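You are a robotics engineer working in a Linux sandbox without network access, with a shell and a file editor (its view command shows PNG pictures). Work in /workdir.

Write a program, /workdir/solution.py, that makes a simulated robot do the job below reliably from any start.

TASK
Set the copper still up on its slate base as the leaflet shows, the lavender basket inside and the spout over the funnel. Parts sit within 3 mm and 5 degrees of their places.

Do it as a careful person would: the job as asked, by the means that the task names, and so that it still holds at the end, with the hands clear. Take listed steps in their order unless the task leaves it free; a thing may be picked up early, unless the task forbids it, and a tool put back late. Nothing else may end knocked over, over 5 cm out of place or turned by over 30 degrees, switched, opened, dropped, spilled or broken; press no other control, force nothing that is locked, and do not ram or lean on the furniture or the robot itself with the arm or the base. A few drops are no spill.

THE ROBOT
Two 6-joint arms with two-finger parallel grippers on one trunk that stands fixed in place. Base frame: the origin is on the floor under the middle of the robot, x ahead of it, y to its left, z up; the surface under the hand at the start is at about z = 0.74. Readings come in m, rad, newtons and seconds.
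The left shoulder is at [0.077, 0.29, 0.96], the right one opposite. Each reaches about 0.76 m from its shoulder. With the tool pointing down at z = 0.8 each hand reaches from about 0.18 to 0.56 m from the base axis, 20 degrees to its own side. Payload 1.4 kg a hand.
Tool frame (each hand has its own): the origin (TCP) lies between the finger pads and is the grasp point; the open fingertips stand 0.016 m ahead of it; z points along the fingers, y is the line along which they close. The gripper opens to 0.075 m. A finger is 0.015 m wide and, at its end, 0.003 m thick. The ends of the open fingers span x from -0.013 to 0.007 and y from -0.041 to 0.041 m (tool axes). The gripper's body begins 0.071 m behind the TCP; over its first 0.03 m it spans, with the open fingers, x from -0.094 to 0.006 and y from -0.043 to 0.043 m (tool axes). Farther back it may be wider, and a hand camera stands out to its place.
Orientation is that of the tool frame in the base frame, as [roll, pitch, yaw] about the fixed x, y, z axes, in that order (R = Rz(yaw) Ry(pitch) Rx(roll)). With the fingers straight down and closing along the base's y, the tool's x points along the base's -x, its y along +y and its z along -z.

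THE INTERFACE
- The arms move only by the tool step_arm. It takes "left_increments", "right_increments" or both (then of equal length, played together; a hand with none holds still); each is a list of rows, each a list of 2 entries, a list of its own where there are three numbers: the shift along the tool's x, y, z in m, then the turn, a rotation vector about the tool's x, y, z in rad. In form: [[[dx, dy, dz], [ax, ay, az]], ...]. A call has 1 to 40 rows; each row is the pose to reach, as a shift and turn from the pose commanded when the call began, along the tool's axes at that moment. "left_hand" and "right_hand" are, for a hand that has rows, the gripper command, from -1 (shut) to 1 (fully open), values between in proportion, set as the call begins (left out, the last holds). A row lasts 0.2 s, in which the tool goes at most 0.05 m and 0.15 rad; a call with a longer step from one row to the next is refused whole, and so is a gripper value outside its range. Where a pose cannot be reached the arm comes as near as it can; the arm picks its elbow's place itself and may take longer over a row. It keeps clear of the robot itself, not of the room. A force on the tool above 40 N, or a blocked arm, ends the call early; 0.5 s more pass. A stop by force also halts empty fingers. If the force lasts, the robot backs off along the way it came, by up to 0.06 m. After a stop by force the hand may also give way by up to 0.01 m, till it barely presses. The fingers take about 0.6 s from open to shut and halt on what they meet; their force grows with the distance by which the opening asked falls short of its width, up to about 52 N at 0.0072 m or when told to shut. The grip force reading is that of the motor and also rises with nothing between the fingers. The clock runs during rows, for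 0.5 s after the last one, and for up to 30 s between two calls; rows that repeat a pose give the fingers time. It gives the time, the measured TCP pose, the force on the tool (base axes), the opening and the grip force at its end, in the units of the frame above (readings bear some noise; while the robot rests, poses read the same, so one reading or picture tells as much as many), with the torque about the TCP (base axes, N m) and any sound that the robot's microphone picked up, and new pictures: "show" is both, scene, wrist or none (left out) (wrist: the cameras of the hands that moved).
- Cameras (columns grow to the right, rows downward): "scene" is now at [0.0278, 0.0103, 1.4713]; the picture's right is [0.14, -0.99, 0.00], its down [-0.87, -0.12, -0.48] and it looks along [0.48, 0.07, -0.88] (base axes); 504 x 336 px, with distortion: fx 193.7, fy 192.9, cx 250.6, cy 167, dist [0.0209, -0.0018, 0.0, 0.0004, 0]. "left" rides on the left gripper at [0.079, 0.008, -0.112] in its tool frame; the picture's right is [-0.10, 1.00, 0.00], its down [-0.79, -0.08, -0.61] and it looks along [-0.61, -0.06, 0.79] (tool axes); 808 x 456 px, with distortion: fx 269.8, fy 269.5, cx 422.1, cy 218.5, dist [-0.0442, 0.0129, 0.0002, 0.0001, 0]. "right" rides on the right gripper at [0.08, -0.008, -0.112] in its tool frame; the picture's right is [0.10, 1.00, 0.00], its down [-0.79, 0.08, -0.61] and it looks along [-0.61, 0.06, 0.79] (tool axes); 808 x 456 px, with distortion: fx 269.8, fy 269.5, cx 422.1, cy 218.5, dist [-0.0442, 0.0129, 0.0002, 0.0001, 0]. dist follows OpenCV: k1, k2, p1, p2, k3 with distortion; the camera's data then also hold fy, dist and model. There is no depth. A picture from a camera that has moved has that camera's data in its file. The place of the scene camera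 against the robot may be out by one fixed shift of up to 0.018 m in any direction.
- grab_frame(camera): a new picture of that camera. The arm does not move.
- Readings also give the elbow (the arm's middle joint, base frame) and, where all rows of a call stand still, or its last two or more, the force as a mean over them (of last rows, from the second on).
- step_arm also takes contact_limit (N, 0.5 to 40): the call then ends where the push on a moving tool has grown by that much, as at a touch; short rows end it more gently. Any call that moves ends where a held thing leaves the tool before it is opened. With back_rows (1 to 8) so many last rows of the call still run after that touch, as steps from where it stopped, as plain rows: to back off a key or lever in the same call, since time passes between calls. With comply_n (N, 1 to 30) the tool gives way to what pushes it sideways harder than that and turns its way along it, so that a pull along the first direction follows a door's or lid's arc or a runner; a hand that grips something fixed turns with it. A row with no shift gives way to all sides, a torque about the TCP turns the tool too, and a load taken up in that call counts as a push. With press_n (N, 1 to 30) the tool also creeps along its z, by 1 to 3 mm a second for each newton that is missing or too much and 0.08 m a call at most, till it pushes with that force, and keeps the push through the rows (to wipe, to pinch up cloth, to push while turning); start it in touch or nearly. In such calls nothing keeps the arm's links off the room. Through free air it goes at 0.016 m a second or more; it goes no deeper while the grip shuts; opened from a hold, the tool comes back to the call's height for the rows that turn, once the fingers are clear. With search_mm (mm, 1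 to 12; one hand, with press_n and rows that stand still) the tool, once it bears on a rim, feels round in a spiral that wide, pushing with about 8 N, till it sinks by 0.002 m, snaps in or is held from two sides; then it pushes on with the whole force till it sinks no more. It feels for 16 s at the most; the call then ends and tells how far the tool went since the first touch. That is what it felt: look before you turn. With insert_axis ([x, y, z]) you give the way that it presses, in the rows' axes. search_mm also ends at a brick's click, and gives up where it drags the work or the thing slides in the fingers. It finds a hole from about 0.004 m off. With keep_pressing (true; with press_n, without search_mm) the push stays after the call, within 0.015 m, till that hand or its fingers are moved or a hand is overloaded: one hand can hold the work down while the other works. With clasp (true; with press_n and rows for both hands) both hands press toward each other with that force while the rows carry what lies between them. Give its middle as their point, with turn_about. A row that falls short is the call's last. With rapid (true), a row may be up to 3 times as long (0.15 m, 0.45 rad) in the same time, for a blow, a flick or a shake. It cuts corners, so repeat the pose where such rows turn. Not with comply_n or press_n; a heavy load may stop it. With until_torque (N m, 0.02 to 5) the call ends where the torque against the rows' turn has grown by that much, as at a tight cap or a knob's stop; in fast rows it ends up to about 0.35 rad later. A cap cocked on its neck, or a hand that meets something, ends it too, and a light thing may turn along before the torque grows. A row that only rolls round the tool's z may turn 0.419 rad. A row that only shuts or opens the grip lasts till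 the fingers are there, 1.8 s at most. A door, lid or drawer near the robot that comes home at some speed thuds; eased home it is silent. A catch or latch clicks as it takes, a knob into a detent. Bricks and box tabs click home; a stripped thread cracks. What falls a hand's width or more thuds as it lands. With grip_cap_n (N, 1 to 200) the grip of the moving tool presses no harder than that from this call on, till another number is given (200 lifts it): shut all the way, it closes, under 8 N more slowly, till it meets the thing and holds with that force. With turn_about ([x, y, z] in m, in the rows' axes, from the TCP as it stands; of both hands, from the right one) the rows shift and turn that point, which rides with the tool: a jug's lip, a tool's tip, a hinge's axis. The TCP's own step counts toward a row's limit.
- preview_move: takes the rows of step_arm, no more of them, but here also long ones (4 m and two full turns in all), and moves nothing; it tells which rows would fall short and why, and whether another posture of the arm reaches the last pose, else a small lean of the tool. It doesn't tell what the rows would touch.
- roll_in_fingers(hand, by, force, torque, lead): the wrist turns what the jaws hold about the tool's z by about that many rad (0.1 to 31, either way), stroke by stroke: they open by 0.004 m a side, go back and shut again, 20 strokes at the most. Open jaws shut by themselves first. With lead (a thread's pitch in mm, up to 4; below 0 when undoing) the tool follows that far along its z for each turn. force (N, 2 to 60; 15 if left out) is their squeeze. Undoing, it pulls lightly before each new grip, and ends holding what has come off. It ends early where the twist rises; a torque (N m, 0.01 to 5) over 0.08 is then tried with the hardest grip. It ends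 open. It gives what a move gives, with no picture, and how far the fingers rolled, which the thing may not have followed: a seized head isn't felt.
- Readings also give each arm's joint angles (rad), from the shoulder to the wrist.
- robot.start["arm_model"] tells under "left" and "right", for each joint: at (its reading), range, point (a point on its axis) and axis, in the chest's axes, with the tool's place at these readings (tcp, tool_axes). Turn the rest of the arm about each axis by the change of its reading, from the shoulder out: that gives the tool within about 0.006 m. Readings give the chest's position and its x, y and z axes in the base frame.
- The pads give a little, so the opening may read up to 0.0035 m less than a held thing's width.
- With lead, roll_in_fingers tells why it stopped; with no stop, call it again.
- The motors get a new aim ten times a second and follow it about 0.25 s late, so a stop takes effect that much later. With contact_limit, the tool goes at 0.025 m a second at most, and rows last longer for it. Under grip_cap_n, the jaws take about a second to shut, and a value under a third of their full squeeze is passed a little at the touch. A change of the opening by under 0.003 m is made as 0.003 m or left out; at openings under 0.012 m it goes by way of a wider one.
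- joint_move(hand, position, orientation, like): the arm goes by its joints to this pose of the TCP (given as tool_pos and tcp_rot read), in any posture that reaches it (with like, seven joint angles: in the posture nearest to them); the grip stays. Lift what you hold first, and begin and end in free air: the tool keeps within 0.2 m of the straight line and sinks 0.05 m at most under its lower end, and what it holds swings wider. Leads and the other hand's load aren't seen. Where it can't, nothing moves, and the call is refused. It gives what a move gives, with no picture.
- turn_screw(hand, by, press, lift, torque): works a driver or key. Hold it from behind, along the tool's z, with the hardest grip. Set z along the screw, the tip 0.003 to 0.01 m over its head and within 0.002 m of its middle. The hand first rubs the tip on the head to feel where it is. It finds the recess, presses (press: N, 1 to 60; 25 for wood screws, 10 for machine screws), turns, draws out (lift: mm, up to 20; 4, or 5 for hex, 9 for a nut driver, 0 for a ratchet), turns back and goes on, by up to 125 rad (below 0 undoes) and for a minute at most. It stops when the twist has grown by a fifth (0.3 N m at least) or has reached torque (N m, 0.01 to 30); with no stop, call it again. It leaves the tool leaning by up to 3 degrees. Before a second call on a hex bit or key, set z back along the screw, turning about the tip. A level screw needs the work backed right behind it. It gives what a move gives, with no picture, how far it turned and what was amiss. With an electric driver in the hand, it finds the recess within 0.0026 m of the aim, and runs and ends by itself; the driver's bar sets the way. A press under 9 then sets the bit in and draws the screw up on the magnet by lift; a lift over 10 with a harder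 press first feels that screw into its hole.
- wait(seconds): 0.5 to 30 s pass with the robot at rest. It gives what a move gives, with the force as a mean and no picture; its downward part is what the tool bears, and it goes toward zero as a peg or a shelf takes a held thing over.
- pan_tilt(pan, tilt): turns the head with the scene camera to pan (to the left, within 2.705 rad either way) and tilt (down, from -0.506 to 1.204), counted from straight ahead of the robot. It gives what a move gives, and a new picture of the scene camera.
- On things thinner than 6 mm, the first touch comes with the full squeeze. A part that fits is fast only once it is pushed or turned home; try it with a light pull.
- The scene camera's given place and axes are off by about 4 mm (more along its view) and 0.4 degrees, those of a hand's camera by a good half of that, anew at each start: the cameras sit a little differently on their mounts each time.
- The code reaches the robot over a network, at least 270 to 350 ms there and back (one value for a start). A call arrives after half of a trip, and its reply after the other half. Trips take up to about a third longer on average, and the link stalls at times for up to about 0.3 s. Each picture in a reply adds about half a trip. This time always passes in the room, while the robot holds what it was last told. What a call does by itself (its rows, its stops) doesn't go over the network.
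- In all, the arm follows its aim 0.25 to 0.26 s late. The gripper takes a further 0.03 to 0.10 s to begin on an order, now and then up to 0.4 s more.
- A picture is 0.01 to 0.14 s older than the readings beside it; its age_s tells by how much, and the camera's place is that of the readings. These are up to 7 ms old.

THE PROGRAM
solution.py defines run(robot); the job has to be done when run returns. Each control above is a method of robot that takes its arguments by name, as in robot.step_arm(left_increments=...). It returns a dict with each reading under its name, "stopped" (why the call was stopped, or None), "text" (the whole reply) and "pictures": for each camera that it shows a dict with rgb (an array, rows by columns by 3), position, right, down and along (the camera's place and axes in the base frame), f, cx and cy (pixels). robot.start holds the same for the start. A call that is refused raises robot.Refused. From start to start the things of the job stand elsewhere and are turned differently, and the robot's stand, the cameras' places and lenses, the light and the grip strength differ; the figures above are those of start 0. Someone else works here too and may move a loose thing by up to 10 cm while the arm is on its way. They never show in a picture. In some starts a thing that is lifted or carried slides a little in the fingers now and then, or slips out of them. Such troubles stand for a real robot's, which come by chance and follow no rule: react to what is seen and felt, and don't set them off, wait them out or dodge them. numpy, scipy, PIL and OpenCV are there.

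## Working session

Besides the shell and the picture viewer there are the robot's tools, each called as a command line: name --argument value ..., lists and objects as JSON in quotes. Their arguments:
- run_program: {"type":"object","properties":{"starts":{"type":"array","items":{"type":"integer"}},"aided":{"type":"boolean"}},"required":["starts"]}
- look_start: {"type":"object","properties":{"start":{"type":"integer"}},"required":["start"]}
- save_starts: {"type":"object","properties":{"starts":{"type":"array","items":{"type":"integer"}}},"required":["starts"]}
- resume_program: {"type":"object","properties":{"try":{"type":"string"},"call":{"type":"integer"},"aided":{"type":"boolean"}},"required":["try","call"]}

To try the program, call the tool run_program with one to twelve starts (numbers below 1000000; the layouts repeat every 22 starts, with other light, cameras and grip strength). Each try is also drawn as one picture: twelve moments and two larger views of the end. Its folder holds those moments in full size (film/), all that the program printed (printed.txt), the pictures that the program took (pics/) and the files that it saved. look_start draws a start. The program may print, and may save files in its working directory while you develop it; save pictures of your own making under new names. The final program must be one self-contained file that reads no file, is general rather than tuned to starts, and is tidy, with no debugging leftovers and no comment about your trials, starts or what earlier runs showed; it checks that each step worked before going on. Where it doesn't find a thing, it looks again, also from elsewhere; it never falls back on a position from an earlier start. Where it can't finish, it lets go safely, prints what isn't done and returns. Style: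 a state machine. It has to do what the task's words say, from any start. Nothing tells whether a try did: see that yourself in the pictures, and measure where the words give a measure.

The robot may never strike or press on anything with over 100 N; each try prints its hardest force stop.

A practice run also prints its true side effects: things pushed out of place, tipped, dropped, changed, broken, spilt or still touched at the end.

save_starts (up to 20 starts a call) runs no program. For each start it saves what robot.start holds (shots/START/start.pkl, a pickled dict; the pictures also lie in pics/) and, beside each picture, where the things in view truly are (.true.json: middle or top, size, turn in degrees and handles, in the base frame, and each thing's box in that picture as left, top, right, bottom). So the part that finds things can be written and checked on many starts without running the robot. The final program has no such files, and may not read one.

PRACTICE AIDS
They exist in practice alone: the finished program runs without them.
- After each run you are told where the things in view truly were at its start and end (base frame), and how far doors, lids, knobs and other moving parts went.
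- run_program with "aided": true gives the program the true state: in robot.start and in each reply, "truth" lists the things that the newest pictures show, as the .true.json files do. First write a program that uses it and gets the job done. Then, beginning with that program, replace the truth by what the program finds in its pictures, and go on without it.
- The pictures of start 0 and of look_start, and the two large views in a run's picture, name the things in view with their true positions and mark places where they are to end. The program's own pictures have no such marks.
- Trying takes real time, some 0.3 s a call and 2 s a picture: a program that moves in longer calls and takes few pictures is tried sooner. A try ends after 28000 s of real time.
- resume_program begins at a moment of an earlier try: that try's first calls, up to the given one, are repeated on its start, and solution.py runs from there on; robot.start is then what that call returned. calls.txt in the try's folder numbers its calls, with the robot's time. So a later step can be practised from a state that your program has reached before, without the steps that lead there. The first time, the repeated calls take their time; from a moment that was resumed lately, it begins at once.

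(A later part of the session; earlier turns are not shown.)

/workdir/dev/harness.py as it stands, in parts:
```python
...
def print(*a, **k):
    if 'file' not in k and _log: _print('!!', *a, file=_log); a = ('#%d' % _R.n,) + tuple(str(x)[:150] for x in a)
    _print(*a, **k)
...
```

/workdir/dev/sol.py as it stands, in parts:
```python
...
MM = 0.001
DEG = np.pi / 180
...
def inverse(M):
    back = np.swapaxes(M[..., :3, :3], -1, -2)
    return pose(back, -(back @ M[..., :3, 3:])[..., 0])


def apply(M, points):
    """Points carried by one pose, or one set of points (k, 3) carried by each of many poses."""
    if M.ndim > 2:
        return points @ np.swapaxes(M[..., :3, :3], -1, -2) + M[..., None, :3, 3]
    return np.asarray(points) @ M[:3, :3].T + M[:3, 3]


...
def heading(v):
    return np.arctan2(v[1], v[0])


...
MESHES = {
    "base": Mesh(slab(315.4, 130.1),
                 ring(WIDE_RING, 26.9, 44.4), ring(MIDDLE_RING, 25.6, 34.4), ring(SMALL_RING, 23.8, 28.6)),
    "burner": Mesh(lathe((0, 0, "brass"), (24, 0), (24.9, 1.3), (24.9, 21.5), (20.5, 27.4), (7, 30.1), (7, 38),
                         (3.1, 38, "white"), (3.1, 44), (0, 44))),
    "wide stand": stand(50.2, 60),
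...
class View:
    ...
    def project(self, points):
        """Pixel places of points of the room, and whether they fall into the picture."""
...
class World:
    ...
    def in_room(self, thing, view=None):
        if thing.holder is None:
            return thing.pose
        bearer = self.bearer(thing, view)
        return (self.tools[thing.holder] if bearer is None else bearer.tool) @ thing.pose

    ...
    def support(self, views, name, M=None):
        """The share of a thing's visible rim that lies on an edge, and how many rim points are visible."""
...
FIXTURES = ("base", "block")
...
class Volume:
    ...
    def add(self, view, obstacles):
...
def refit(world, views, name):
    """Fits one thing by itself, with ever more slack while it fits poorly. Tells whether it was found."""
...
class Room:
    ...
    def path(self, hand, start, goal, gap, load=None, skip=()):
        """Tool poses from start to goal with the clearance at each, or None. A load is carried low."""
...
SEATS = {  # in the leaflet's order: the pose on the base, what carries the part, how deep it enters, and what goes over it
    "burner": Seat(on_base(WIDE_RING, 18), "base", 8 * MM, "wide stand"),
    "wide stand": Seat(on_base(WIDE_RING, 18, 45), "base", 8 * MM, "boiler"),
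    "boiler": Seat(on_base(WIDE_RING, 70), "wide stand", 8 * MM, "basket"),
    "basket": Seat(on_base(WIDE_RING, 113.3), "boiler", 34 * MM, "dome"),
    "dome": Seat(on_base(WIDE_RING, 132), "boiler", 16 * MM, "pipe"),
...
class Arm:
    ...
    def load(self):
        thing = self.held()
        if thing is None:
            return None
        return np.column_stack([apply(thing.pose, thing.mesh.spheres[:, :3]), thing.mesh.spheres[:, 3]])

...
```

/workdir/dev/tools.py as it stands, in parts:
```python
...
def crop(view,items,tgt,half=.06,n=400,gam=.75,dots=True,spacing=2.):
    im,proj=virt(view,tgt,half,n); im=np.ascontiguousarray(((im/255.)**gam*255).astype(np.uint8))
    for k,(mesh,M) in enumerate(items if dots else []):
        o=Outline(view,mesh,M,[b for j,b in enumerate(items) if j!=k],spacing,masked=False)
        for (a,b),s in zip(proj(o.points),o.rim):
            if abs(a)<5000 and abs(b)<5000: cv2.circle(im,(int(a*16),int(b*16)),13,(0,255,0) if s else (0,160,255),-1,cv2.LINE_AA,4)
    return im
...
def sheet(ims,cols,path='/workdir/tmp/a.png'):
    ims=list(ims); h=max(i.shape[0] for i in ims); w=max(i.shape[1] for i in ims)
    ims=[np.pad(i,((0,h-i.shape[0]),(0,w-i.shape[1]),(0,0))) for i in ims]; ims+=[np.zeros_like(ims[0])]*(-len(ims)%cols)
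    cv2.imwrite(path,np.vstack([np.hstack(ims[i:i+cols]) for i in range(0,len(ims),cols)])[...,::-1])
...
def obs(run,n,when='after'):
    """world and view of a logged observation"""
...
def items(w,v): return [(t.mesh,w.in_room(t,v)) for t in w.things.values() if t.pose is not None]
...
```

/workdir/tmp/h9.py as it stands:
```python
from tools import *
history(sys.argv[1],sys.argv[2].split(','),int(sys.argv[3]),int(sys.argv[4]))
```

View /workdir/tmp/a.png

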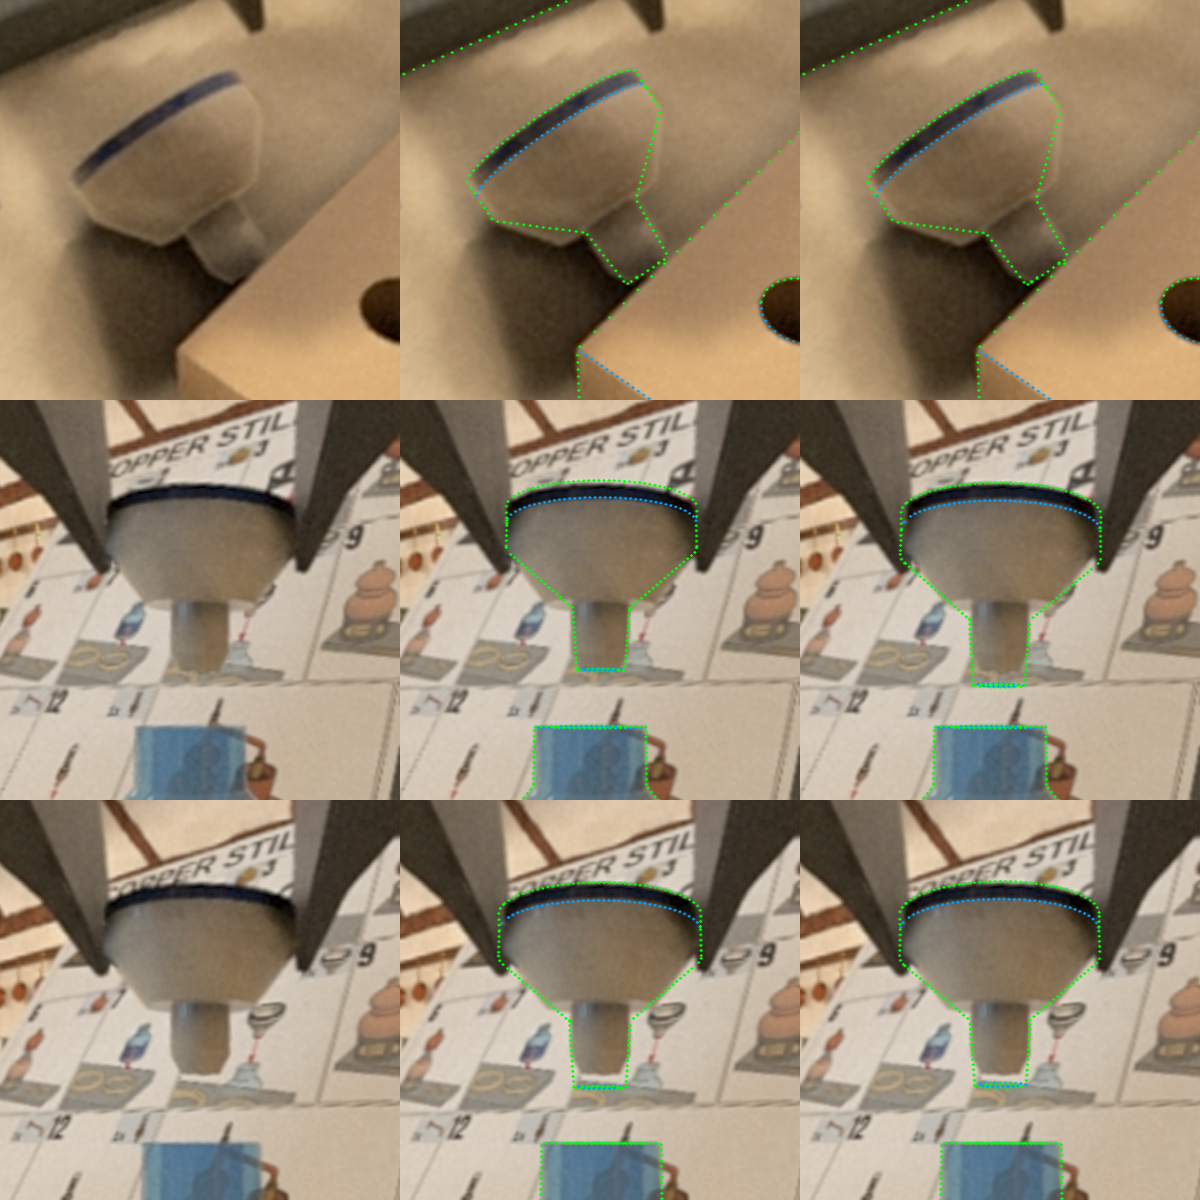

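```bash
cd /workdir && cat src/20_mesh.py | sed -n 1,154p; sed -n 121,135p dev/tools.py | cut -c1-240; grep -n "def around_pot" -A 26 src/65_plan.py
```

```text
# ---------------------------------------------------------------- meshes

def lathe(*profile, sides=48, at=np.eye(4)):
    """A turned solid. Rows are r, z in mm, anticlockwise, and the stuff from there on."""
    rz = np.array([row[:2] for row in profile], float) * MM
    a = np.arange(sides) * 2 * np.pi / sides
    grid = np.stack([rz[:, :1] * np.cos(a), rz[:, :1] * np.sin(a), rz[:, 1:] + 0 * a], -1)
    stuffs = []
    for row in profile[:-1]:
        stuffs.append(row[2] if len(row) > 2 else stuffs[-1])
    return apply(at, grid), stuffs


def loft(rings, stuff, at=np.eye(4)):
    """A solid through rings of points (mm), closed at both ends."""
    rings = np.array(rings, float) * MM
    ends = [np.broadcast_to(ring.mean(0), (1,) + ring.shape) for ring in (rings[0], rings[-1])]
    return apply(at, np.concatenate([ends[0], rings, ends[1]])), [stuff] * (len(rings) + 1)


def box(low, high, stuff, at=np.eye(4)):
    corners = ((low[0], low[1]), (high[0], low[1]), (high[0], high[1]), (low[0], high[1]))
    return loft([[(x, y, z) for x, y in corners] for z in (low[2], high[2])], stuff, at)


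def bent_tube(start, corner, end, bend, radius, stuff, sides=20):
    """A tube in the x-z plane with one rounded corner; all in mm."""
    start, corner, end = (np.array([x, 0, z], float) for x, z in (start, corner, end))
    a, b = corner + bend * unit(start - corner), corner + bend * unit(end - corner)
    t = np.linspace(0, 1, 5)[:, None]
    path = np.vstack([start, (1 - t) ** 2 * a + 2 * t * (1 - t) * corner + t * t * b, end])
    step = unit(np.diff(path, axis=0))
    across = np.cross(Y, unit(np.vstack([step[:1], step[:-1] + step[1:], step[-1:]])))
    angle = np.arange(sides)[:, None] * 2 * np.pi / sides
    return loft(path[:, None] + radius * (across[:, None] * np.cos(angle) + Y * np.sin(angle)), stuff)


class Field:
    """Tells the distance from any points to the nearest of a fixed set."""

    def __init__(self, points, cell, border):
        self.points, self.cell, self.low = np.float32(points), cell, np.float32(points.min(0) - border)
        index = np.full(np.ceil((points.max(0) + border - self.low) / cell).astype(int) + 1, -1, np.int32)
        index[tuple(np.round((points - self.low) / cell).astype(int).T)] = np.arange(len(points))
        self.nearest = index[tuple(ndimage.distance_transform_edt(index < 0, return_distances=False, return_indices=True))]

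    def __call__(self, points):
        at = np.clip(((points - self.low) / self.cell + 0.5).astype(int), 0, np.array(self.nearest.shape) - 1)
        return np.linalg.norm(points - self.points[self.nearest[at[..., 0], at[..., 1], at[..., 2]]], axis=-1)


class Mesh:
    """Quads and their edges: gives the outline seen from a point, and what a ray meets."""

    def __init__(self, *pieces):
        quads, edges, faces, stuffs, turned = [], [], [], [], []
        for grid, bands in pieces:
            rows, sides = grid.shape[:2]
            beside = np.roll(grid, -1, 1)
            ids = len(stuffs) + np.arange((rows - 1) * sides).reshape(rows - 1, sides)
            quads.append(np.stack([grid[:-1], beside[:-1], beside[1:], grid[1:]], 2))
            stuffs += [stuff for stuff in bands for _ in range(sides)]
            turned += [sides > 8 and np.ptp(np.linalg.norm(grid[..., :2], axis=2), axis=1).max() < 1e-6] * ids.size
            edges += [np.stack([grid[1:-1], beside[1:-1]], 2), np.stack([grid[:-1], grid[1:]], 2)]
            faces += [np.stack([ids[:-1], ids[1:]], -1), np.stack([np.roll(ids, 1, 1), ids], -1)]
            if np.allclose(grid[0], grid[-1]):
                edges.append(np.stack([grid[0], beside[0]], 1))
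                faces.append(np.stack([ids[-1], ids[0]], -1))
        self.quads = np.concatenate([a.reshape(-1, 4, 3) for a in quads])
        self.edges = np.concatenate([a.reshape(-1, 2, 3) for a in edges])
        self.faces = np.concatenate([a.reshape(-1, 2) for a in faces])
        self.stuff, self.round = np.array(stuffs), np.array(turned)
        cross = np.cross(self.quads[:, 2] - self.quads[:, 0], self.quads[:, 3] - self.quads[:, 1])
        self.area, self.normal = np.linalg.norm(cross, axis=1) / 2, unit(cross * 1e6)
        self.middle = self.quads.mean(1)
        a, b = self.faces.T
        self.crease = ((self.normal[a] * self.normal[b]).sum(1) < 0.6) | (self.stuff[a] != self.stuff[b])
        self.crease &= (self.stuff[a] != "inside") | (self.stuff[b] != "inside")
        self.corners = np.unique(self.quads.reshape(-1, 3).round(5), axis=0)
        self.centre = (self.corners.min(0) + self.corners.max(0)) / 2
        self.radius = np.linalg.norm(self.corners - self.centre, axis=1).max()
        self.mass_centre = self.area @ self.middle / self.area.sum()

    def surface(self, spacing):
        """Points all over the faces, about so far apart."""
        sides = np.linalg.norm(self.quads - np.roll(self.quads, -1, 1), axis=2)
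        counts = np.ceil(np.maximum(sides[:, :2], sides[:, 2:]) / spacing).astype(int) + 1
        points = []
        for m, n in np.unique(counts, axis=0):
            a, b, c, d = self.quads[(counts == (m, n)).all(1)].transpose(1, 0, 2)
            u, v = np.linspace(0, 1, m)[:, None, None, None], np.linspace(0, 1, n)[:, None, None]
            points.append(((a + u * (b - a)) * (1 - v) + (d + u * (c - d)) * v).reshape(-1, 3))
        points = np.concatenate(points)
        return points[np.unique(np.round(points / spacing), axis=0, return_index=True)[1]]

    def distance(self):
        return Field(self.surface(1.4 * MM), 2 * MM, 24 * MM)

    def spheres(self):
        """A rough cover of the faces: rows of x, y, z and radius."""
        points = self.surface(max(np.sqrt(self.area.sum() / 110), 7 * MM))
        return np.column_stack([points, np.full(len(points), 2 * MM)])

    def tops(self, M, xy):
        """Seen from above at the pose M: the height at each place (nan beside the mesh), and the stuff there."""
        eye, points = M[:3, 3] + 20 * Z, np.column_stack([xy, np.full(len(xy), M[2, 3])])
        share, face = self.cast(apply(inverse(M), eye), apply(inverse(M), points))
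        return np.where(np.isfinite(share), eye[2] - 20 * share, np.nan), self.stuff[face]

    def cast(self, eye, points):
        """For rays from eye through points: share of the way at which a face is met, and that face."""
        share, face = np.full(len(points), np.inf), np.zeros(len(points), int)
        way, to_centre = points - eye, self.centre - eye
        near = np.flatnonzero(to_centre @ to_centre - (unit(way) @ to_centre) ** 2 < self.radius ** 2)
        if not len(near):
            return share, face
        height = ((self.middle - eye) * self.normal).sum(1)
        front = np.flatnonzero(height < 0)
        quads = self.quads[front] - eye
        sides = np.cross(quads, np.roll(quads, -1, 1)).astype(np.float32)
        rays = way[near].astype(np.float32)
        within = rays @ sides[:, 0].T <= 0
        for k in (1, 2, 3):
            within &= rays @ sides[:, k].T <= 0
        i, j = np.nonzero(within)
        i, j = near[i], front[j]
        t = height[j] / np.minimum((way[i] * self.normal[j]).sum(1), -1e-12)
        order = np.argsort(-t)
        share[i[order]], face[i[order]] = t[order], j[order]
        return share, face

    def outline(self, eye, spacing):
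        """Visible points on rims and creases, a given angle apart: points, outward normals,
        whether each is a rim, and the face that it bounds."""
        a, b = (((eye - self.middle) * self.normal).sum(1) > 0)[self.faces.T]
        chosen = np.flatnonzero((a != b) | (a & self.crease))
        ends = self.edges[chosen]
        ray = ends.mean(1) - eye
        distance = np.linalg.norm(ray, axis=1)
        normal = np.cross(ends[:, 1] - ends[:, 0], ray) / distance[:, None] ** 2
        span = np.linalg.norm(normal, axis=1)
        run = np.cumsum(span)
        at = np.arange(spacing / 2, run[-1], spacing)
        k = np.searchsorted(run, at)
        points = ends[k, 1] + ((run[k] - at) / span[k])[:, None] * (ends[k, 0] - ends[k, 1])
        edge, normal = chosen[k], unit(normal[k])
        face = np.where(a[edge], self.faces[edge, 0], self.faces[edge, 1])
        normal *= np.where(((points - self.middle[face]) * normal).sum(1) < 0, -1, 1)[:, None]
        seen = self.cast(eye, points + 0.2 * MM * normal)[0] > 1 - 1.2 * MM / distance[k]
        return points[seen], normal[seen], (a != b)[edge[seen]], face[seen]


def scatter(x,y,c=None,title='',size=(400,400),lim=None):
    import cv2, numpy as np
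    im=np.full((size[1],size[0],3),255,np.uint8); x,y=np.asarray(x,float),np.asarray(y,float)
    (x0,x1),(y0,y1)=lim or ((x.min(),x.max()),(y.min(),y.max()))
    U=lambda a:(35+(a-x0)/(x1-x0+1e-12)*(size[0]-45)); V=lambda a:(size[1]-20-(a-y0)/(y1-y0+1e-12)*(size[1]-35))
    for lo,hi,k in ((x0,x1,0),(y0,y1,1)):
        st=10**np.floor(np.log10((hi-lo)/3)); st*=[1,2,5,10][np.searchsorted([8,16,40],(hi-lo)/st)]
        for t in np.arange(np.ceil(lo/st),hi/st+1e-9)*st:
            if k==0: cv2.line(im,(int(U(t)),0),(int(U(t)),size[1]-20),(225,)*3); cv2.putText(im,'%g'%round(t,6),(int(U(t))-12,size[1]-6),0,.35,(0,0,0))
            else: cv2.line(im,(35,int(V(t))),(size[0],int(V(t))),(225,)*3); cv2.putText(im,'%g'%round(t,6),(0,int(V(t))+3),0,.35,(0,0,0))
    c=np.zeros(len(x)) if c is None else np.asarray(c,float)
    col=cv2.applyColorMap(((c-c.min())/(np.ptp(c)+1e-12)*255).astype(np.uint8)[:,None],cv2.COLORMAP_JET)[:,0]
    for a,b,k in zip(U(x),V(y),col): cv2.circle(im,(int(a),int(b)),2,k.tolist(),-1)
    cv2.putText(im,title,(40,12),0,.45,(0,0,0)); return im
60:def around_pot():
61-    """Grasps of the neck; those cost more at which the hand's camera can't tell where the spout points."""
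62-    rows = around(79, 23, (10, 6))
63-    for row in rows:
64-        row["cost"] += 6 * ~shows_spout((row["tool"] @ MOUNT["left"])[:, :3, 3])
65-    return rows
66-
67-
68-BANDS = {"burner": lambda: around(17, 49.8, (4.5, 3)), "wide stand": lambda: hoop(48.15, 53.5),
69-         "boiler": lambda: around(70, 57.6, (6, 3), shoulder=63.5), "basket": lambda: around(50.5, 13.8, (7, 5)),
70-         "dome": lambda: around(73.5, 23, (7.5, 5), shoulder=66.8), "flask": lambda: around(23, 44, (8, 6)) + around(49, 23, (5,), 1),
71-         "funnel": lambda: around(29.5, 40.4, (7, 5)), "tall stand": lambda: hoop(38.15, 83.5),
72-         "pot": around_pot, "pipe": along_pipe, "thermometer": along_thermometer}
73-
74-
75-def tightness(clearance, usual, least):
76-    return np.where(clearance > least, np.square(usual / np.maximum(clearance, least)), np.inf)
77-
78-
79-@functools.cache
80-def grasps(name):
81-    """A table of grasps with a column for each spin. Those of one kind differ only in depth and opening."""
82-    table = np.array(BANDS[name]())
83-    tools, distance = table["tool"].reshape(-1, 4, 4), MESHES[name].distance
84-
85-    def finger_room(gaps, shifts):
86-        fingers, radii = finger_points(gaps.ravel())
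```

```bash
cd /workdir && cat > tmp/z2.py <<'E'
# index of logged views: for each part distance, elevation
from tools import *
rows=[]
for r in sorted(glob.glob('/workdir/runs/02[3-6]_start*')):
    for f in sorted(glob.glob(r+'/obs*.pkl')):
        n=int(f[-8:-4])
        try: w,v=obs(os.path.basename(r),n)
        except Exception as e: print(f,e); continue
        for k,t in w.things.items():
            if t.pose is None or k in FIXTURES or (t.holder and t.holder!=v.hand): continue
            M=w.in_room(t,v); e=apply(inverse(M),v.eye)-t.mesh.centre; d=np.linalg.norm(e)
            if d<.24 and v.project(apply(M,t.mesh.centre)[None])[1][0]:
                s,c=w.support([v],k); rows.append((os.path.basename(r),n,k,d,np.arcsin(e[2]/d)/DEG,t.holder is not None,s,c,heading(e)/DEG))
pickle.dump(rows,open('/workdir/tmp/close.pkl','wb'))
for k in SEATS:
    R=[r for r in rows if r[2]==k and r[7]>30]; print(k,len(R),'support %.2f'%np.mean([r[6] for r in R]),'level ones',sum(abs(r[4])<20 for r in R),'%.2f'%np.mean([r[6] for r in R if abs(r[4])<20] or [0]))
E
time ./py tmp/z2.py
```

```text
burner 204 support 0.87 level ones 1 0.91
wide stand 186 support 0.80 level ones 3 0.90
boiler 285 support 0.92 level ones 22 0.86
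basket 163 support 0.84 level ones 12 0.85
dome 286 support 0.82 level ones 35 0.74
flask 289 support 0.88 level ones 10 0.86
funnel 307 support 0.84 level ones 14 0.64
tall stand 202 support 0.85 level ones 8 0.87
pot 255 support 0.87 level ones 45 0.81
pipe 272 support 0.87 level ones 118 0.84
thermometer 239 support 0.88 level ones 107 0.90
real	5m20.407s
user	5m18.987s
sys	0m4.292s
```

```bash
cd /workdir && cat > tmp/z3.py <<'E'
from tools import *
rows=pickle.load(open('/workdir/tmp/close.pkl','rb')); name=sys.argv[1]; lo,hi=float(sys.argv[2]),float(sys.argv[3]); count=int(sys.argv[4]) if len(sys.argv)>4 else 6
R=sorted([r for r in rows if r[2]==name and lo<r[4]<hi and r[7]>45],key=lambda r:r[3]*(1.6-r[6])); seen=set(); ims=[]
half=float(os.environ.get('H',MESHES[name].radius*1.0))
for r in R:
    if r[0] in seen: continue
    seen.add(r[0]); w,v=obs(r[0],r[1])
    if os.environ.get('REFIT'): refit(w,[v],name)
    M=w.in_room(w.things[name],v); c=apply(M,MESHES[name].centre+np.array(eval(os.environ.get('OFF','0,0,0')))*MM)
    ims+=[crop(v,items(w,v),c,half,dots=False),crop(v,items(w,v),c,half,spacing=2.5)]; print(r[0],r[1],'d %.2f el %.0f'%r[3:5],r[5],'%.2f'%w.support([v],name)[0])
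    if len(seen)==count: break
sheet(ims,4)
E
./py tmp/z3.py funnel -25 25
```

```text
026_start92 157 d 0.14 el -11 True 0.77
024_start87 264 d 0.15 el 8 False 0.69
023_start48 139 d 0.15 el 20 True 0.63
023_start62 246 d 0.21 el 23 False 0.75
024_start71 257 d 0.21 el 23 False 0.75
026_start79 222 d 0.20 el 15 False 0.67
```

View /workdir/tmp/a.png

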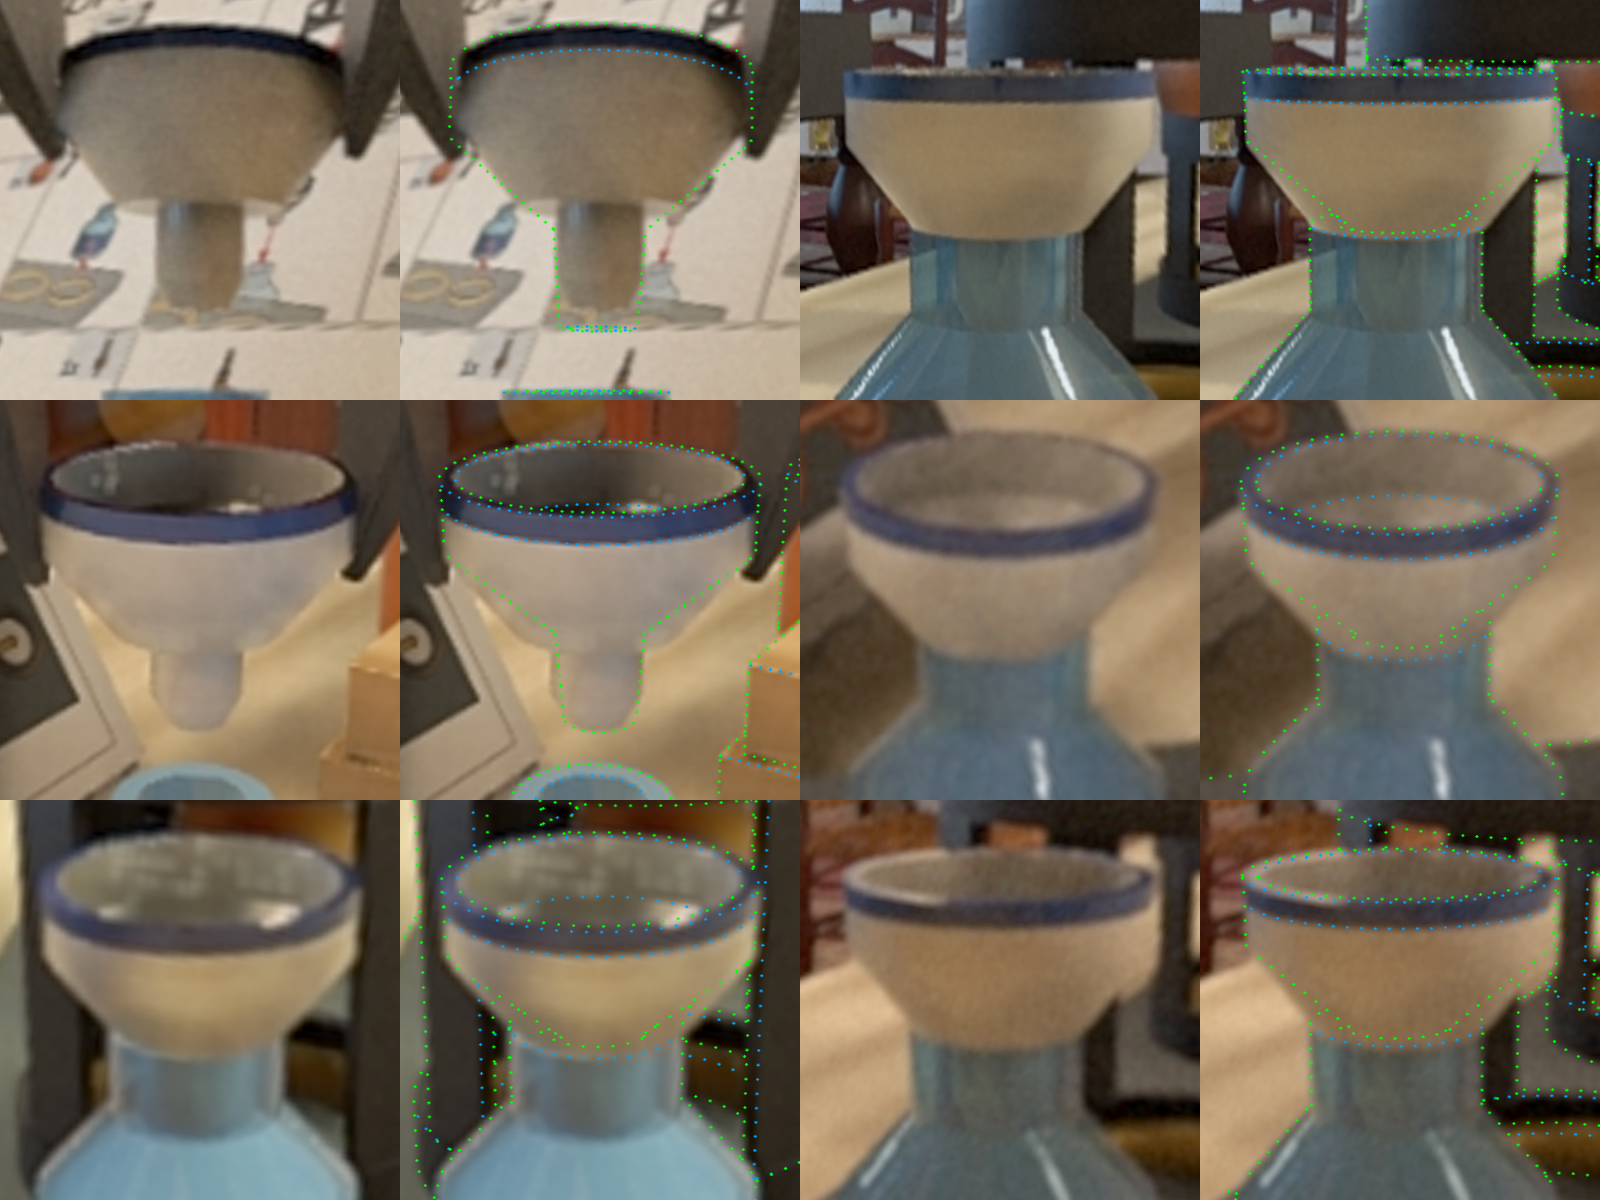

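```bash
cd /workdir && ./py tmp/z3.py dome -25 22
```

```text
024_start85 206 d 0.14 el 19 False 0.81
026_start94 355 d 0.19 el 8 False 0.94
024_start71 144 d 0.19 el 19 False 0.88
023_start52 185 d 0.22 el 14 False 0.93
024_start79 223 d 0.20 el 19 False 0.83
023_start50 262 d 0.20 el 13 False 0.86
```

View /workdir/tmp/a.png

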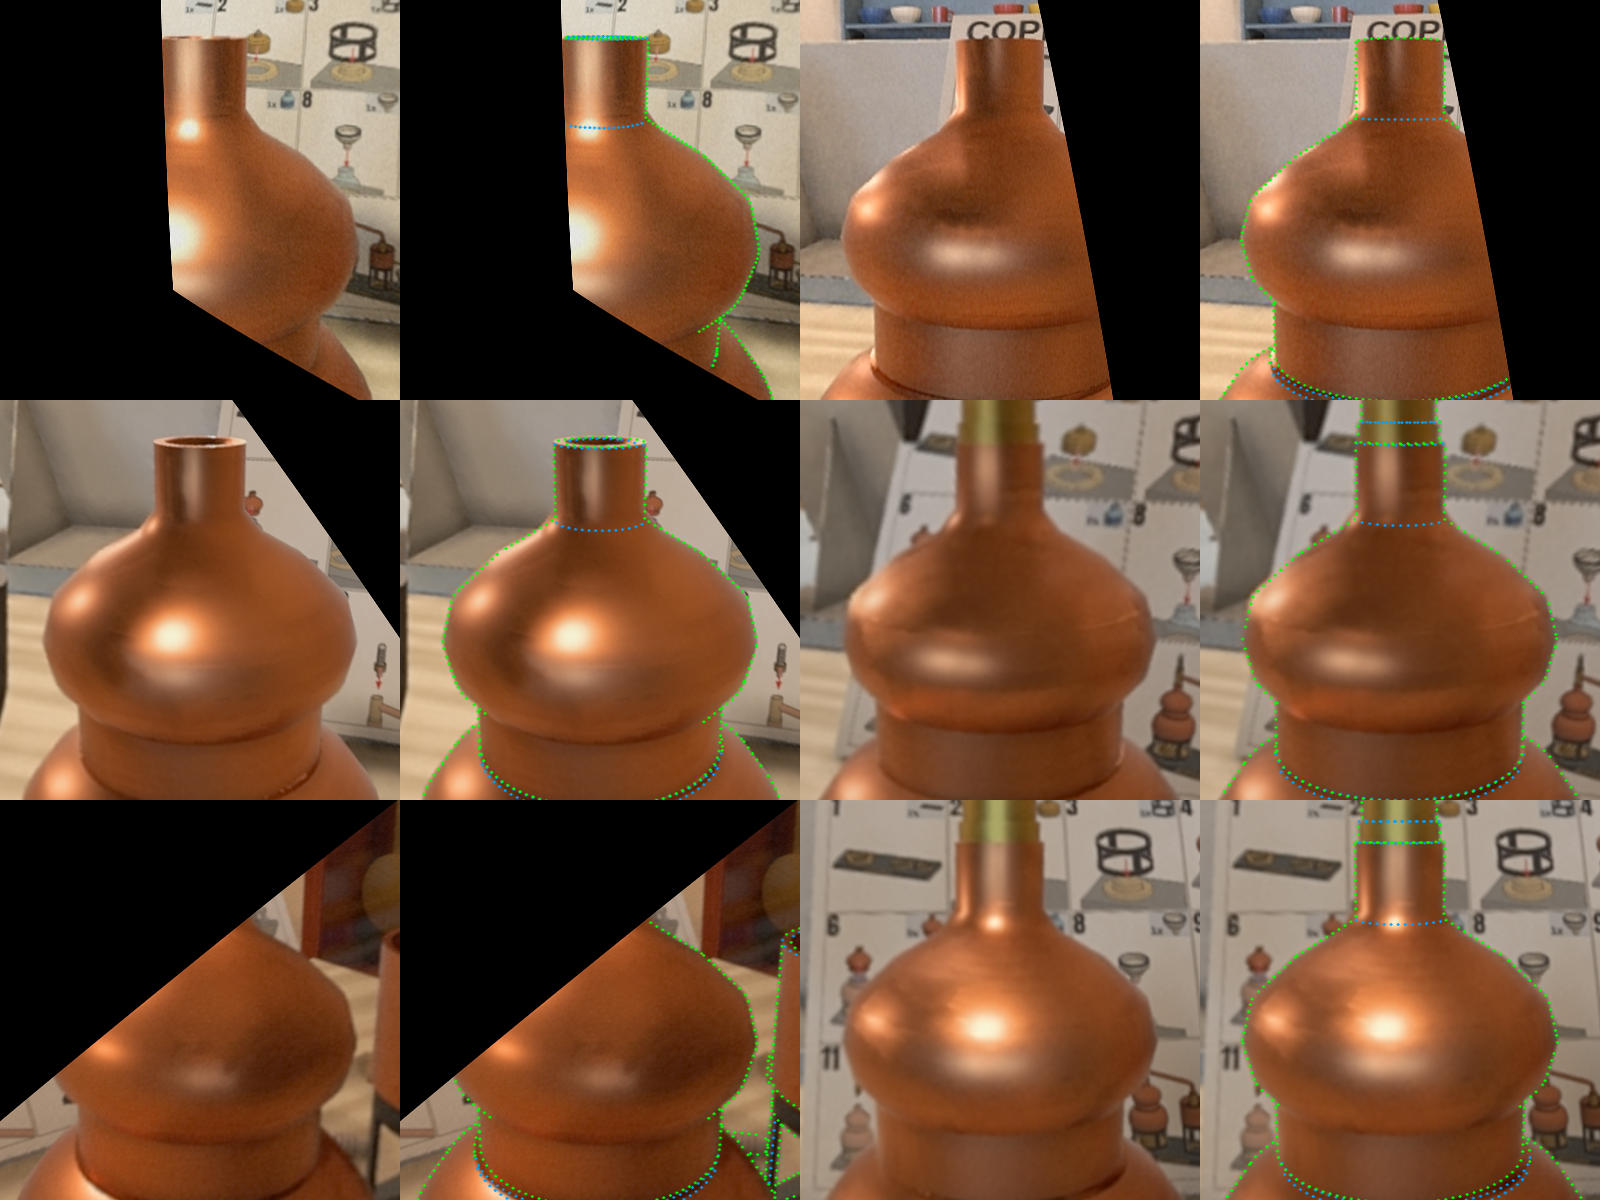

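```bash
cd /workdir && ./lg 026_start94 95 245 | grep -v "^ #" | cut -c1-200; ./py tmp/h9.py 026_start94 "boiler,basket,dome" 100 245 | cut -c1-260
```

```text
CENTRE basket #97 t=250 
 OBS #98 baske 0.91/80 d0.2 [] 0.7s
SET_DOWN basket #99 t=253 
RELEASE basket #100 t=255 
 OBS #103 baske 0.87/71 d0.8 [] 0.6s
CHECK basket #103 t=260 
 SITS [1.6 0.2 0.4] tilt 0.2 yaw 119.6
PLAN dome #103 t=260 
APPROACH dome #103 t=260 left seat cost 2.2 lean 40/40
 OBS #104 dome 0.94/120 d0.2 [] 0.8s
 OBS #105 dome 0.93/160 d0.1 [] 0.7s
GRASP dome #105 t=267 
LIFT dome #108 t=272 
CARRY dome #109 t=274 
 OBS #110 dome 0.82/168 d0.4 [] 0.7s
LOWER dome #110 t=278 
CENTRE dome #118 t=290 
 OBS #119 dome 0.79/170 d0.1 [] 0.7s
SET_DOWN dome #122 t=296 
RELEASE dome #123 t=297 
 OBS #126 dome 0.90/119 d1.6 [] 0.7s
CHECK dome #126 t=302 
 SITS [2.6 1.2 0.8] tilt 0.4 yaw 74.9
 OBS #127 dome 0.84/152 d0.5 [] 0.6s
 OBS #128 dome 0.83/139 d0.1 [] 0.7s
!! dome: it does not sit in its place
RECOVER dome #128 t=317 
PLAN dome #130 t=320 
APPROACH dome #130 t=320 left seat cost 1.3 lean 30/30
 OBS #131 dome 0.84/127 d0.1 [] 0.7s
 OBS #132 dome 0.90/167 d0.1 [] 0.7s
GRASP dome #132 t=328 
LIFT dome #135 t=333 
CARRY dome #136 t=335 
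 OBS #137 dome 0.88/172 d0.5 [] 0.6s
LOWER dome #137 t=336 
CENTRE dome #143 t=345 
 OBS #144 dome 0.89/170 d0.0 [] 0.8s
SET_DOWN dome #145 t=348 
RELEASE dome #147 t=351 
 OBS #150 dome 0.84/126 d1.2 [] 0.6s
CHECK dome #150 t=356 
 SITS [2.2 1.2 0.5] tilt 0.2 yaw 74.7
 OBS #151 dome 0.93/120 d0.2 [] 0.4s
 OBS #152 dome 0.84/135 d0.1 [] 0.7s
!! dome: it does not sit in its place
RECOVER dome #152 t=365 
PLAN dome #154 t=368 
APPROACH dome #154 t=368 right seat cost 1.3 lean 30/30
 OBS #156 dome 0.96/127 d0.2 [] 0.4s
 OBS #157 dome 0.97/173 d0.2 [] 0.4s
GRASP dome #157 t=378 
LIFT dome #159 t=382 
CARRY dome #160 t=384 
 OBS #161 dome 0.95/176 d0.3 [] 0.5s
LOWER dome #161 t=385 
CENTRE dome #167 t=394 
 OBS #168 dome 0.95/176 d0.0 [] 0.6s
SET_DOWN dome #169 t=397 
RELEASE dome #170 t=398 
 OBS #173 dome 0.95/128 d0.5 [] 0.5s
CHECK dome #173 t=403 
 SITS [ 0.7 -0.1 0.4] tilt 0.1 yaw 74.9
PLAN flask #173 t=403 
APPROACH flask #173 t=403 right seat cost 0.7 lean 0/0
 OBS #174 flask 0.96/81 d0.8 [] 0.4s
 OBS #175 flask 0.94/109 d0.1 [] 0.6s
GRASP flask #175 t=411 
LIFT flask #178 t=416 
CARRY flask #179 t=418 
 OBS #180 flask 0.97/102 d0.3 [] 0.4s
LOWER flask #180 t=422 
CENTRE flask #185 t=429 
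 OBS #186 flask 0.99/101 d0.1 [] 1.0s
SET_DOWN flask #189 t=434 
RELEASE flask #191 t=437 
 OBS #194 flask 0.96/82 d0.6 [] 0.7s
CHECK flask #194 t=442 
 SITS [-0.2 0.7 0.4] tilt 0.3 yaw 119.9
PLAN funnel #194 t=442 
APPROACH funnel #194 t=442 right seat cost 0.5 lean 0/0
 OBS #195 flask 0.94/67 d1.2|funne 0.99/74 d0.0 [] 0.5s
 OBS #196 funne 0.99/100 d0.1 [] 0.5s
GRASP funnel #196 t=453 
LIFT funnel #199 t=458 
CARRY funnel #200 t=460 
 OBS #201 funne 0.99/87 d0.3 [] 0.5s
LOWER funnel #201 t=463 
CENTRE funnel #208 t=473 
 OBS #209 funne 0.98/87 d0.0 [] 0.5s
SET_DOWN funnel #211 t=477 
RELEASE funnel #212 t=479 
 OBS #215 funne 1.00/75 d0.9 [] 0.5s
CHECK funnel #215 t=484 
 SITS [0.8 0.3 0.4] tilt 0.3 yaw -0.2
PLAN tall stand #215 t=484 
APPROACH tall stand #215 t=484 right seat cost 0.8 lean 10/10
 OBS #216 tall 0.98/354 d0.2 [] 0.7s
 OBS #217 tall 0.95/439 d0.2 [] 0.5s
GRASP tall stand #217 t=494 
LIFT tall stand #219 t=498 
CARRY tall stand #220 t=500 
 OBS #221 tall 0.77/448 d4.7 [] 1.1s
 OBS #222 tall 0.93/401 d0.9 [] 1.3s
LOWER tall stand #222 t=508 
CENTRE tall stand #227 t=516 
 OBS #228 tall 0.94/382 d0.1 [] 1.1s
SET_DOWN tall stand #231 t=522 
RELEASE tall stand #232 t=524 
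 OBS #235 tall 0.96/323 d0.8 [] 1.0s
CHECK tall stand #235 t=529 
 SITS [1.4 1.1 0.1] tilt 0.1 yaw 89.9
PLAN pot #235 t=529 
GO_BACK pot #235 t=529 
 OBS #236 [] 0.7s
 OBS #237 [] 0.8s
!! dome: the boiler has left its place
RECOVER dome #237 t=541 
PLAN dome #239 t=544 
APPROACH dome #239 t=544 left table cost 10.9 lean 30/30
 OBS #241 dome 0.89/126 d0.1 [] 0.7s
 OBS #242 dome 0.82/169 d0.1 [] 0.8s
GRASP dome #242 t=557 

103 l  | boile true [-89.   0. 108.] yaw 18 tilt 0 err [-1.7 -0.4  1.2] | baske true [-90.   0. 142.] yaw 135 tilt 0 err [-0.9  0.2  1.2] | dome true [-139.  141.   41.] yaw 6 tilt 0 err [-1.2  0.5  1.1]
104 l  | boile true [-89.   0. 108.] yaw 18 tilt 0 err [-1.6 -0.4  1.3] | baske true [-90.   0. 142.] yaw 135 tilt 0 err [-1.2  0.1  1.9] | dome true [-139.  141.   41.] yaw 6 tilt 0 err [-1.   0.5  1.2]
105 l  | boile true [-89.   0. 108.] yaw 18 tilt 0 err [-1.8 -0.3  1.3] | baske true [-90.   0. 142.] yaw 135 tilt 0 err [-1.   0.2  1.8] | dome true [-139.  141.   41.] yaw 6 tilt 0 err [-0.8  0.4  1.2]
110 l  | boile true [-89.   0. 108.] yaw 18 tilt 0 err [-1.6 -0.3  1.3] | baske true [-90.   0. 142.] yaw 135 tilt 0 err [-0.9  0.2  1.7] | dome* true [-92.  -2. 205.] yaw -9 tilt 0 err [-1.5  0.2  1.1]
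119 l  | boile true [-89.   0. 108.] yaw 18 tilt 0 err [-1.6 -0.2  1.3] | baske true [-90.   0. 142.] yaw 135 tilt 0 err [-0.9  0.2  1.8] | dome* true [-89.  -1. 175.] yaw -9 tilt 1 err [-1.6 -0.3  1.1]
126 l  | boile true [-89.   0. 108.] yaw 18 tilt 0 err [-1.6 -0.2  1.3] | baske true [-90.   0. 142.] yaw 135 tilt 0 err [-0.9  0.2  1.7] | dome true [-89.   1. 173.] yaw -9 tilt 0 err [-0.9  0.2  1.3]
127 l  | boile true [-89.   0. 108.] yaw 18 tilt 0 err [-1.5 -0.5  1.2] | baske true [-90.   0. 142.] yaw 135 tilt 0 err [-0.9  0.1  1.7] | dome true [-89.   1. 173.] yaw -9 tilt 0 err [-1.3 -0.2  1.7]
128 l  | boile true [-89.   0. 108.] yaw 18 tilt 0 err [-1.6 -0.5  1.2] | baske true [-90.   0. 142.] yaw 135 tilt 0 err [-0.8  0.1  1.7] | dome true [-89.   1. 173.] yaw -9 tilt 0 err [-1.3 -0.3  1.7]
131 l  | boile true [-89.   0. 108.] yaw 18 tilt 0 err [-1.5 -0.6  1.2] | baske true [-90.   0. 142.] yaw 135 tilt 0 err [-0.9  0.   1.7] | dome true [-89.   1. 173.] yaw -9 tilt 0 err [-1.2 -0.3  1.4]
132 l  | boile true [-89.   0. 108.] yaw 18 tilt 0 err [-1.5 -0.5  1.2] | baske true [-90.   0. 142.] yaw 135 tilt 0 err [-0.9  0.   1.7] | dome true [-89.   1. 173.] yaw -9 tilt 0 err [-1.3 -0.3  1.6]
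137 l  | boile true [-89.   0. 108.] yaw 18 tilt 0 err [-1.5 -0.5  1.2] | baske true [-90.   0. 142.] yaw 135 tilt 0 err [-1.  -0.   1.7] | dome* true [-89.  -1. 206.] yaw -9 tilt 0 err [-1.6  0.3  0.8]
144 l  | boile true [-89.   0. 108.] yaw 18 tilt 0 err [-1.5 -0.4  1.2] | baske true [-90.   0. 142.] yaw 135 tilt 0 err [-1.   0.   1.7] | dome* true [-90.   0. 175.] yaw -9 tilt 0 err [-1.6 -0.6  0.8]
150 l  | boile true [-89.   0. 108.] yaw 18 tilt 0 err [-1.6 -0.5  1.1] | baske true [-90.   0. 142.] yaw 135 tilt 0 err [-1.  -0.   1.7] | dome true [-89.   1. 173.] yaw -9 tilt 0 err [-1.3  0.2  1. ]
151 l  | boile true [-89.   0. 108.] yaw 18 tilt 0 err [-1.5 -0.5  1.1] | baske true [-90.   0. 142.] yaw 135 tilt 0 err [-1.  -0.   1.7] | dome true [-89.   1. 173.] yaw -9 tilt 0 err [-1.2  0.3  0.9]
152 l  | boile true [-89.   0. 108.] yaw 18 tilt 0 err [-1.6 -0.6  1.1] | baske true [-90.   0. 142.] yaw 135 tilt 0 err [-1.  -0.1  1.6] | dome true [-89.   1. 173.] yaw -9 tilt 0 err [-1.1  0.2  0.9]
156 r  | boile true [-89.   0. 108.] yaw 18 tilt 0 err [-1.4 -0.5  1. ] | baske true [-90.   0. 142.] yaw 135 tilt 0 err [-0.9 -0.1  1.6] | dome true [-89.   1. 173.] yaw -9 tilt 0 err [-1.1 -0.1  0.9]
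157 r  | boile true [-89.   0. 108.] yaw 18 tilt 0 err [-1.4 -0.4  1.1] | baske true [-90.   0. 142.] yaw 135 tilt 0 err [-1.  -0.1  1.6] | dome true [-89.   1. 173.] yaw -9 tilt 0 err [-1.2 -0.2  1. ]
161 r  | boile true [-89.   0. 108.] yaw 18 tilt 0 err [-1.4 -0.4  1.1] | baske true [-90.   0. 142.] yaw 135 tilt 0 err [-0.6 -0.2  1.6] | dome* true [-91.   1. 206.] yaw -9 tilt 0 err [-0.4 -0.7  0.9]
168 r  | boile true [-89.   0. 108.] yaw 18 tilt 0 err [-1.4 -0.4  1.1] | baske true [-90.   0. 142.] yaw 135 tilt 0 err [-0.6 -0.2  1.6] | dome* true [-91.  -1. 176.] yaw -9 tilt 0 err [-0.5 -0.1  0.4]
173 r  | boile true [-89.   0. 108.] yaw 18 tilt 0 err [-1.4 -0.4  1.1] | baske true [-90.   0. 142.] yaw 135 tilt 0 err [-0.6 -0.2  1.6] | dome true [-91.   0. 173.] yaw -9 tilt 0 err [-0.8 -0.1  0.9]
174 r  | boile true [-89.   0. 108.] yaw 18 tilt 0 err [-1.4 -0.4  1.1] | baske true [-90.   0. 142.] yaw 135 tilt 0 err [-0.6 -0.1  1.6] | dome true [-91.   0. 173.] yaw -9 tilt 0 err [-0.8 -0.1  0.9]
175 r  | boile true [-89.   0. 108.] yaw 18 tilt 0 err [-1.4 -0.4  1.1] | baske true [-90.   0. 142.] yaw 135 tilt 0 err [-0.6 -0.1  1.6] | dome true [-91.   0. 173.] yaw -9 tilt 0 err [-0.8 -0.   1. ]
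180 r  | boile true [-89.   0. 108.] yaw 18 tilt 0 err [-1.3 -0.3  1.1] | baske true [-90.   0. 142.] yaw 135 tilt 0 err [-0.5 -0.1  1.7] | dome true [-91.   0. 173.] yaw -9 tilt 0 err [-0.7 -0.   1. ]
186 r  | boile true [-89.   0. 108.] yaw 18 tilt 0 err [-1.4 -0.3  1.1] | baske true [-90.   0. 142.] yaw 135 tilt 0 err [-0.6 -0.1  1.7] | dome true [-91.   0. 173.] yaw -9 tilt 0 err [-0.8 -0.   1. ]
194 r  | boile true [-89.   0. 108.] yaw 18 tilt 0 err [-1.2 -0.4  1.1] | baske true [-90.   0. 142.] yaw 135 tilt 0 err [-0.5 -0.1  1.7] | dome true [-91.   0. 173.] yaw -9 tilt 0 err [-0.7 -0.   1. ]
195 r  | boile true [-89.   0. 108.] yaw 18 tilt 0 err [-1.2 -0.4  1.1] | baske true [-90.   0. 142.] yaw 135 tilt 0 err [-0.5 -0.1  1.7] | dome true [-91.   0. 173.] yaw -9 tilt 0 err [-0.7  0.   1. ]
196 r  | boile true [-89.   0. 108.] yaw 18 tilt 0 err [-1.3 -0.3  1.1] | baske true [-90.   0. 142.] yaw 135 tilt 0 err [-0.6 -0.   1.6] | dome true [-91.   0. 173.] yaw -9 tilt 0 err [-0.8  0.1  1. ]
201 r  | boile true [-89.   0. 108.] yaw 18 tilt 0 err [-1.3 -0.4  1.1] | baske true [-90.   0. 142.] yaw 135 tilt 0 err [-0.6 -0.1  1.6] | dome true [-91.   0. 173.] yaw -9 tilt 0 err [-0.8  0.   1. ]
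209 r  | boile true [-89.   0. 108.] yaw 18 tilt 0 err [-1.2 -0.5  1.1] | baske true [-90.   0. 142.] yaw 135 tilt 0 err [-0.6 -0.2  1.7] | dome true [-91.   0. 173.] yaw -9 tilt 0 err [-0.8 -0.1  1. ]
215 r  | boile true [-89.   0. 108.] yaw 18 tilt 0 err [-1.2 -0.4  1.1] | baske true [-90.   0. 142.] yaw 135 tilt 0 err [-0.6 -0.1  1.7] | dome true [-91.   0. 173.] yaw -9 tilt 0 err [-0.8 -0.   1. ]
216 r  | boile true [-89.   0. 108.] yaw 18 tilt 0 err [-1.2 -0.4  1.1] | baske true [-90.   0. 142.] yaw 135 tilt 0 err [-0.6 -0.1  1.7] | dome true [-91.   0. 173.] yaw -9 tilt 0 err [-0.8 -0.   1. ]
217 r  | boile true [-89.   0. 108.] yaw 18 tilt 0 err [-1.2 -0.4  1.1] | baske true [-90.   0. 142.] yaw 135 tilt 0 err [-0.5 -0.1  1.7] | dome true [-91.   0. 173.] yaw -9 tilt 0 err [-0.7 -0.   1.1]
221 r  | boile true [-89.   0. 108.] yaw 18 tilt 0 err [-1.  -0.5  1.2] | baske true [-90.   0. 142.] yaw 135 tilt 0 err [-0.5 -0.1  1.7] | dome true [-91.   0. 173.] yaw -9 tilt 0 err [-0.5 -0.2  1.2]
222 r  | boile true [-89.   0. 108.] yaw 18 tilt 0 err [-0.9 -0.5  1.2] | baske true [-90.   0. 142.] yaw 135 tilt 0 err [-0.4 -0.2  1.7] | dome true [-91.   0. 173.] yaw -9 tilt 0 err [-0.5 -0.3  1.2]
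228 r  | boile true [-89.   0. 108.] yaw 18 tilt 0 err [-0.8 -0.6  1.2] | baske true [-90.   0. 142.] yaw 135 tilt 0 err [-0.4 -0.2  1.7] | dome true [-91.   0. 173.] yaw -9 tilt 0 err [-0.4 -0.3  1.2]
235 r  | boile true [-89.   0. 108.] yaw 18 tilt 0 err [-0.7 -0.5  1.2] | baske true [-90.   0. 142.] yaw 135 tilt 0 err [-0.4 -0.2  1.7] | dome true [-91.   0. 173.] yaw -9 tilt 0 err [-0.4 -0.3  1.2]
236 r  | boile true [-89.   0. 108.] yaw 18 tilt 0 err [-0.8 -0.6  1.2] | baske true [-90.   0. 142.] yaw 135 tilt 0 err [-0.4 -0.2  1.7] | dome true [-91.   0. 173.] yaw -9 tilt 0 err [-0.4 -0.3  1.3]
237 r  | boile true [-89.   0. 108.] yaw 18 tilt 0 err [-0.7 -0.6  1.2] | baske true [-90.   0. 142.] yaw 135 tilt 0 err [-0.3 -0.3  1.7] | dome true [-91.   0. 173.] yaw -9 tilt 0 err [-0.3 -0.3  1.3]
241 l  | boile true [-89.   0. 108.] yaw 18 tilt 0 err [-0.9 -0.6  1. ] | baske true [-90.   0. 142.] yaw 135 tilt 0 err [-0.4 -0.3  1.7] | dome true [-91.   0. 173.] yaw -9 tilt 0 err [-0.3 -0.3  1.3]
242 l  | boile true [-89.   0. 108.] yaw 18 tilt 0 err [-0.9 -0.6  1. ] | baske true [-90.   0. 142.] yaw 135 tilt 0 err [-0.4 -0.3  1.7] | dome true [-91.   0. 173.] yaw -9 tilt 0 err [-0.4 -0.4  1.3]
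```

```bash
cd /workdir && ./py tmp/z3.py thermometer -15 15 4 && cp tmp/a.png tmp/b1.png && ./py tmp/z3.py basket -10 35 2 && cp tmp/a.png tmp/b2.png && python -c "
import cv2,numpy as np
cv2.imwrite('/workdir/tmp/a.png',np.vstack([cv2.imread('/workdir/tmp/b%d.png'%k) for k in (1,2)]))"
```

```text
026_start96 250 d 0.14 el -7 True 1.00
025_start81 267 d 0.14 el -8 True 0.98
025_start76 247 d 0.14 el -9 True 0.96
025_start86 269 d 0.15 el -9 True 0.96
024_start75 99 d 0.15 el 24 True 0.99
024_start71 99 d 0.15 el 33 True 0.99
```

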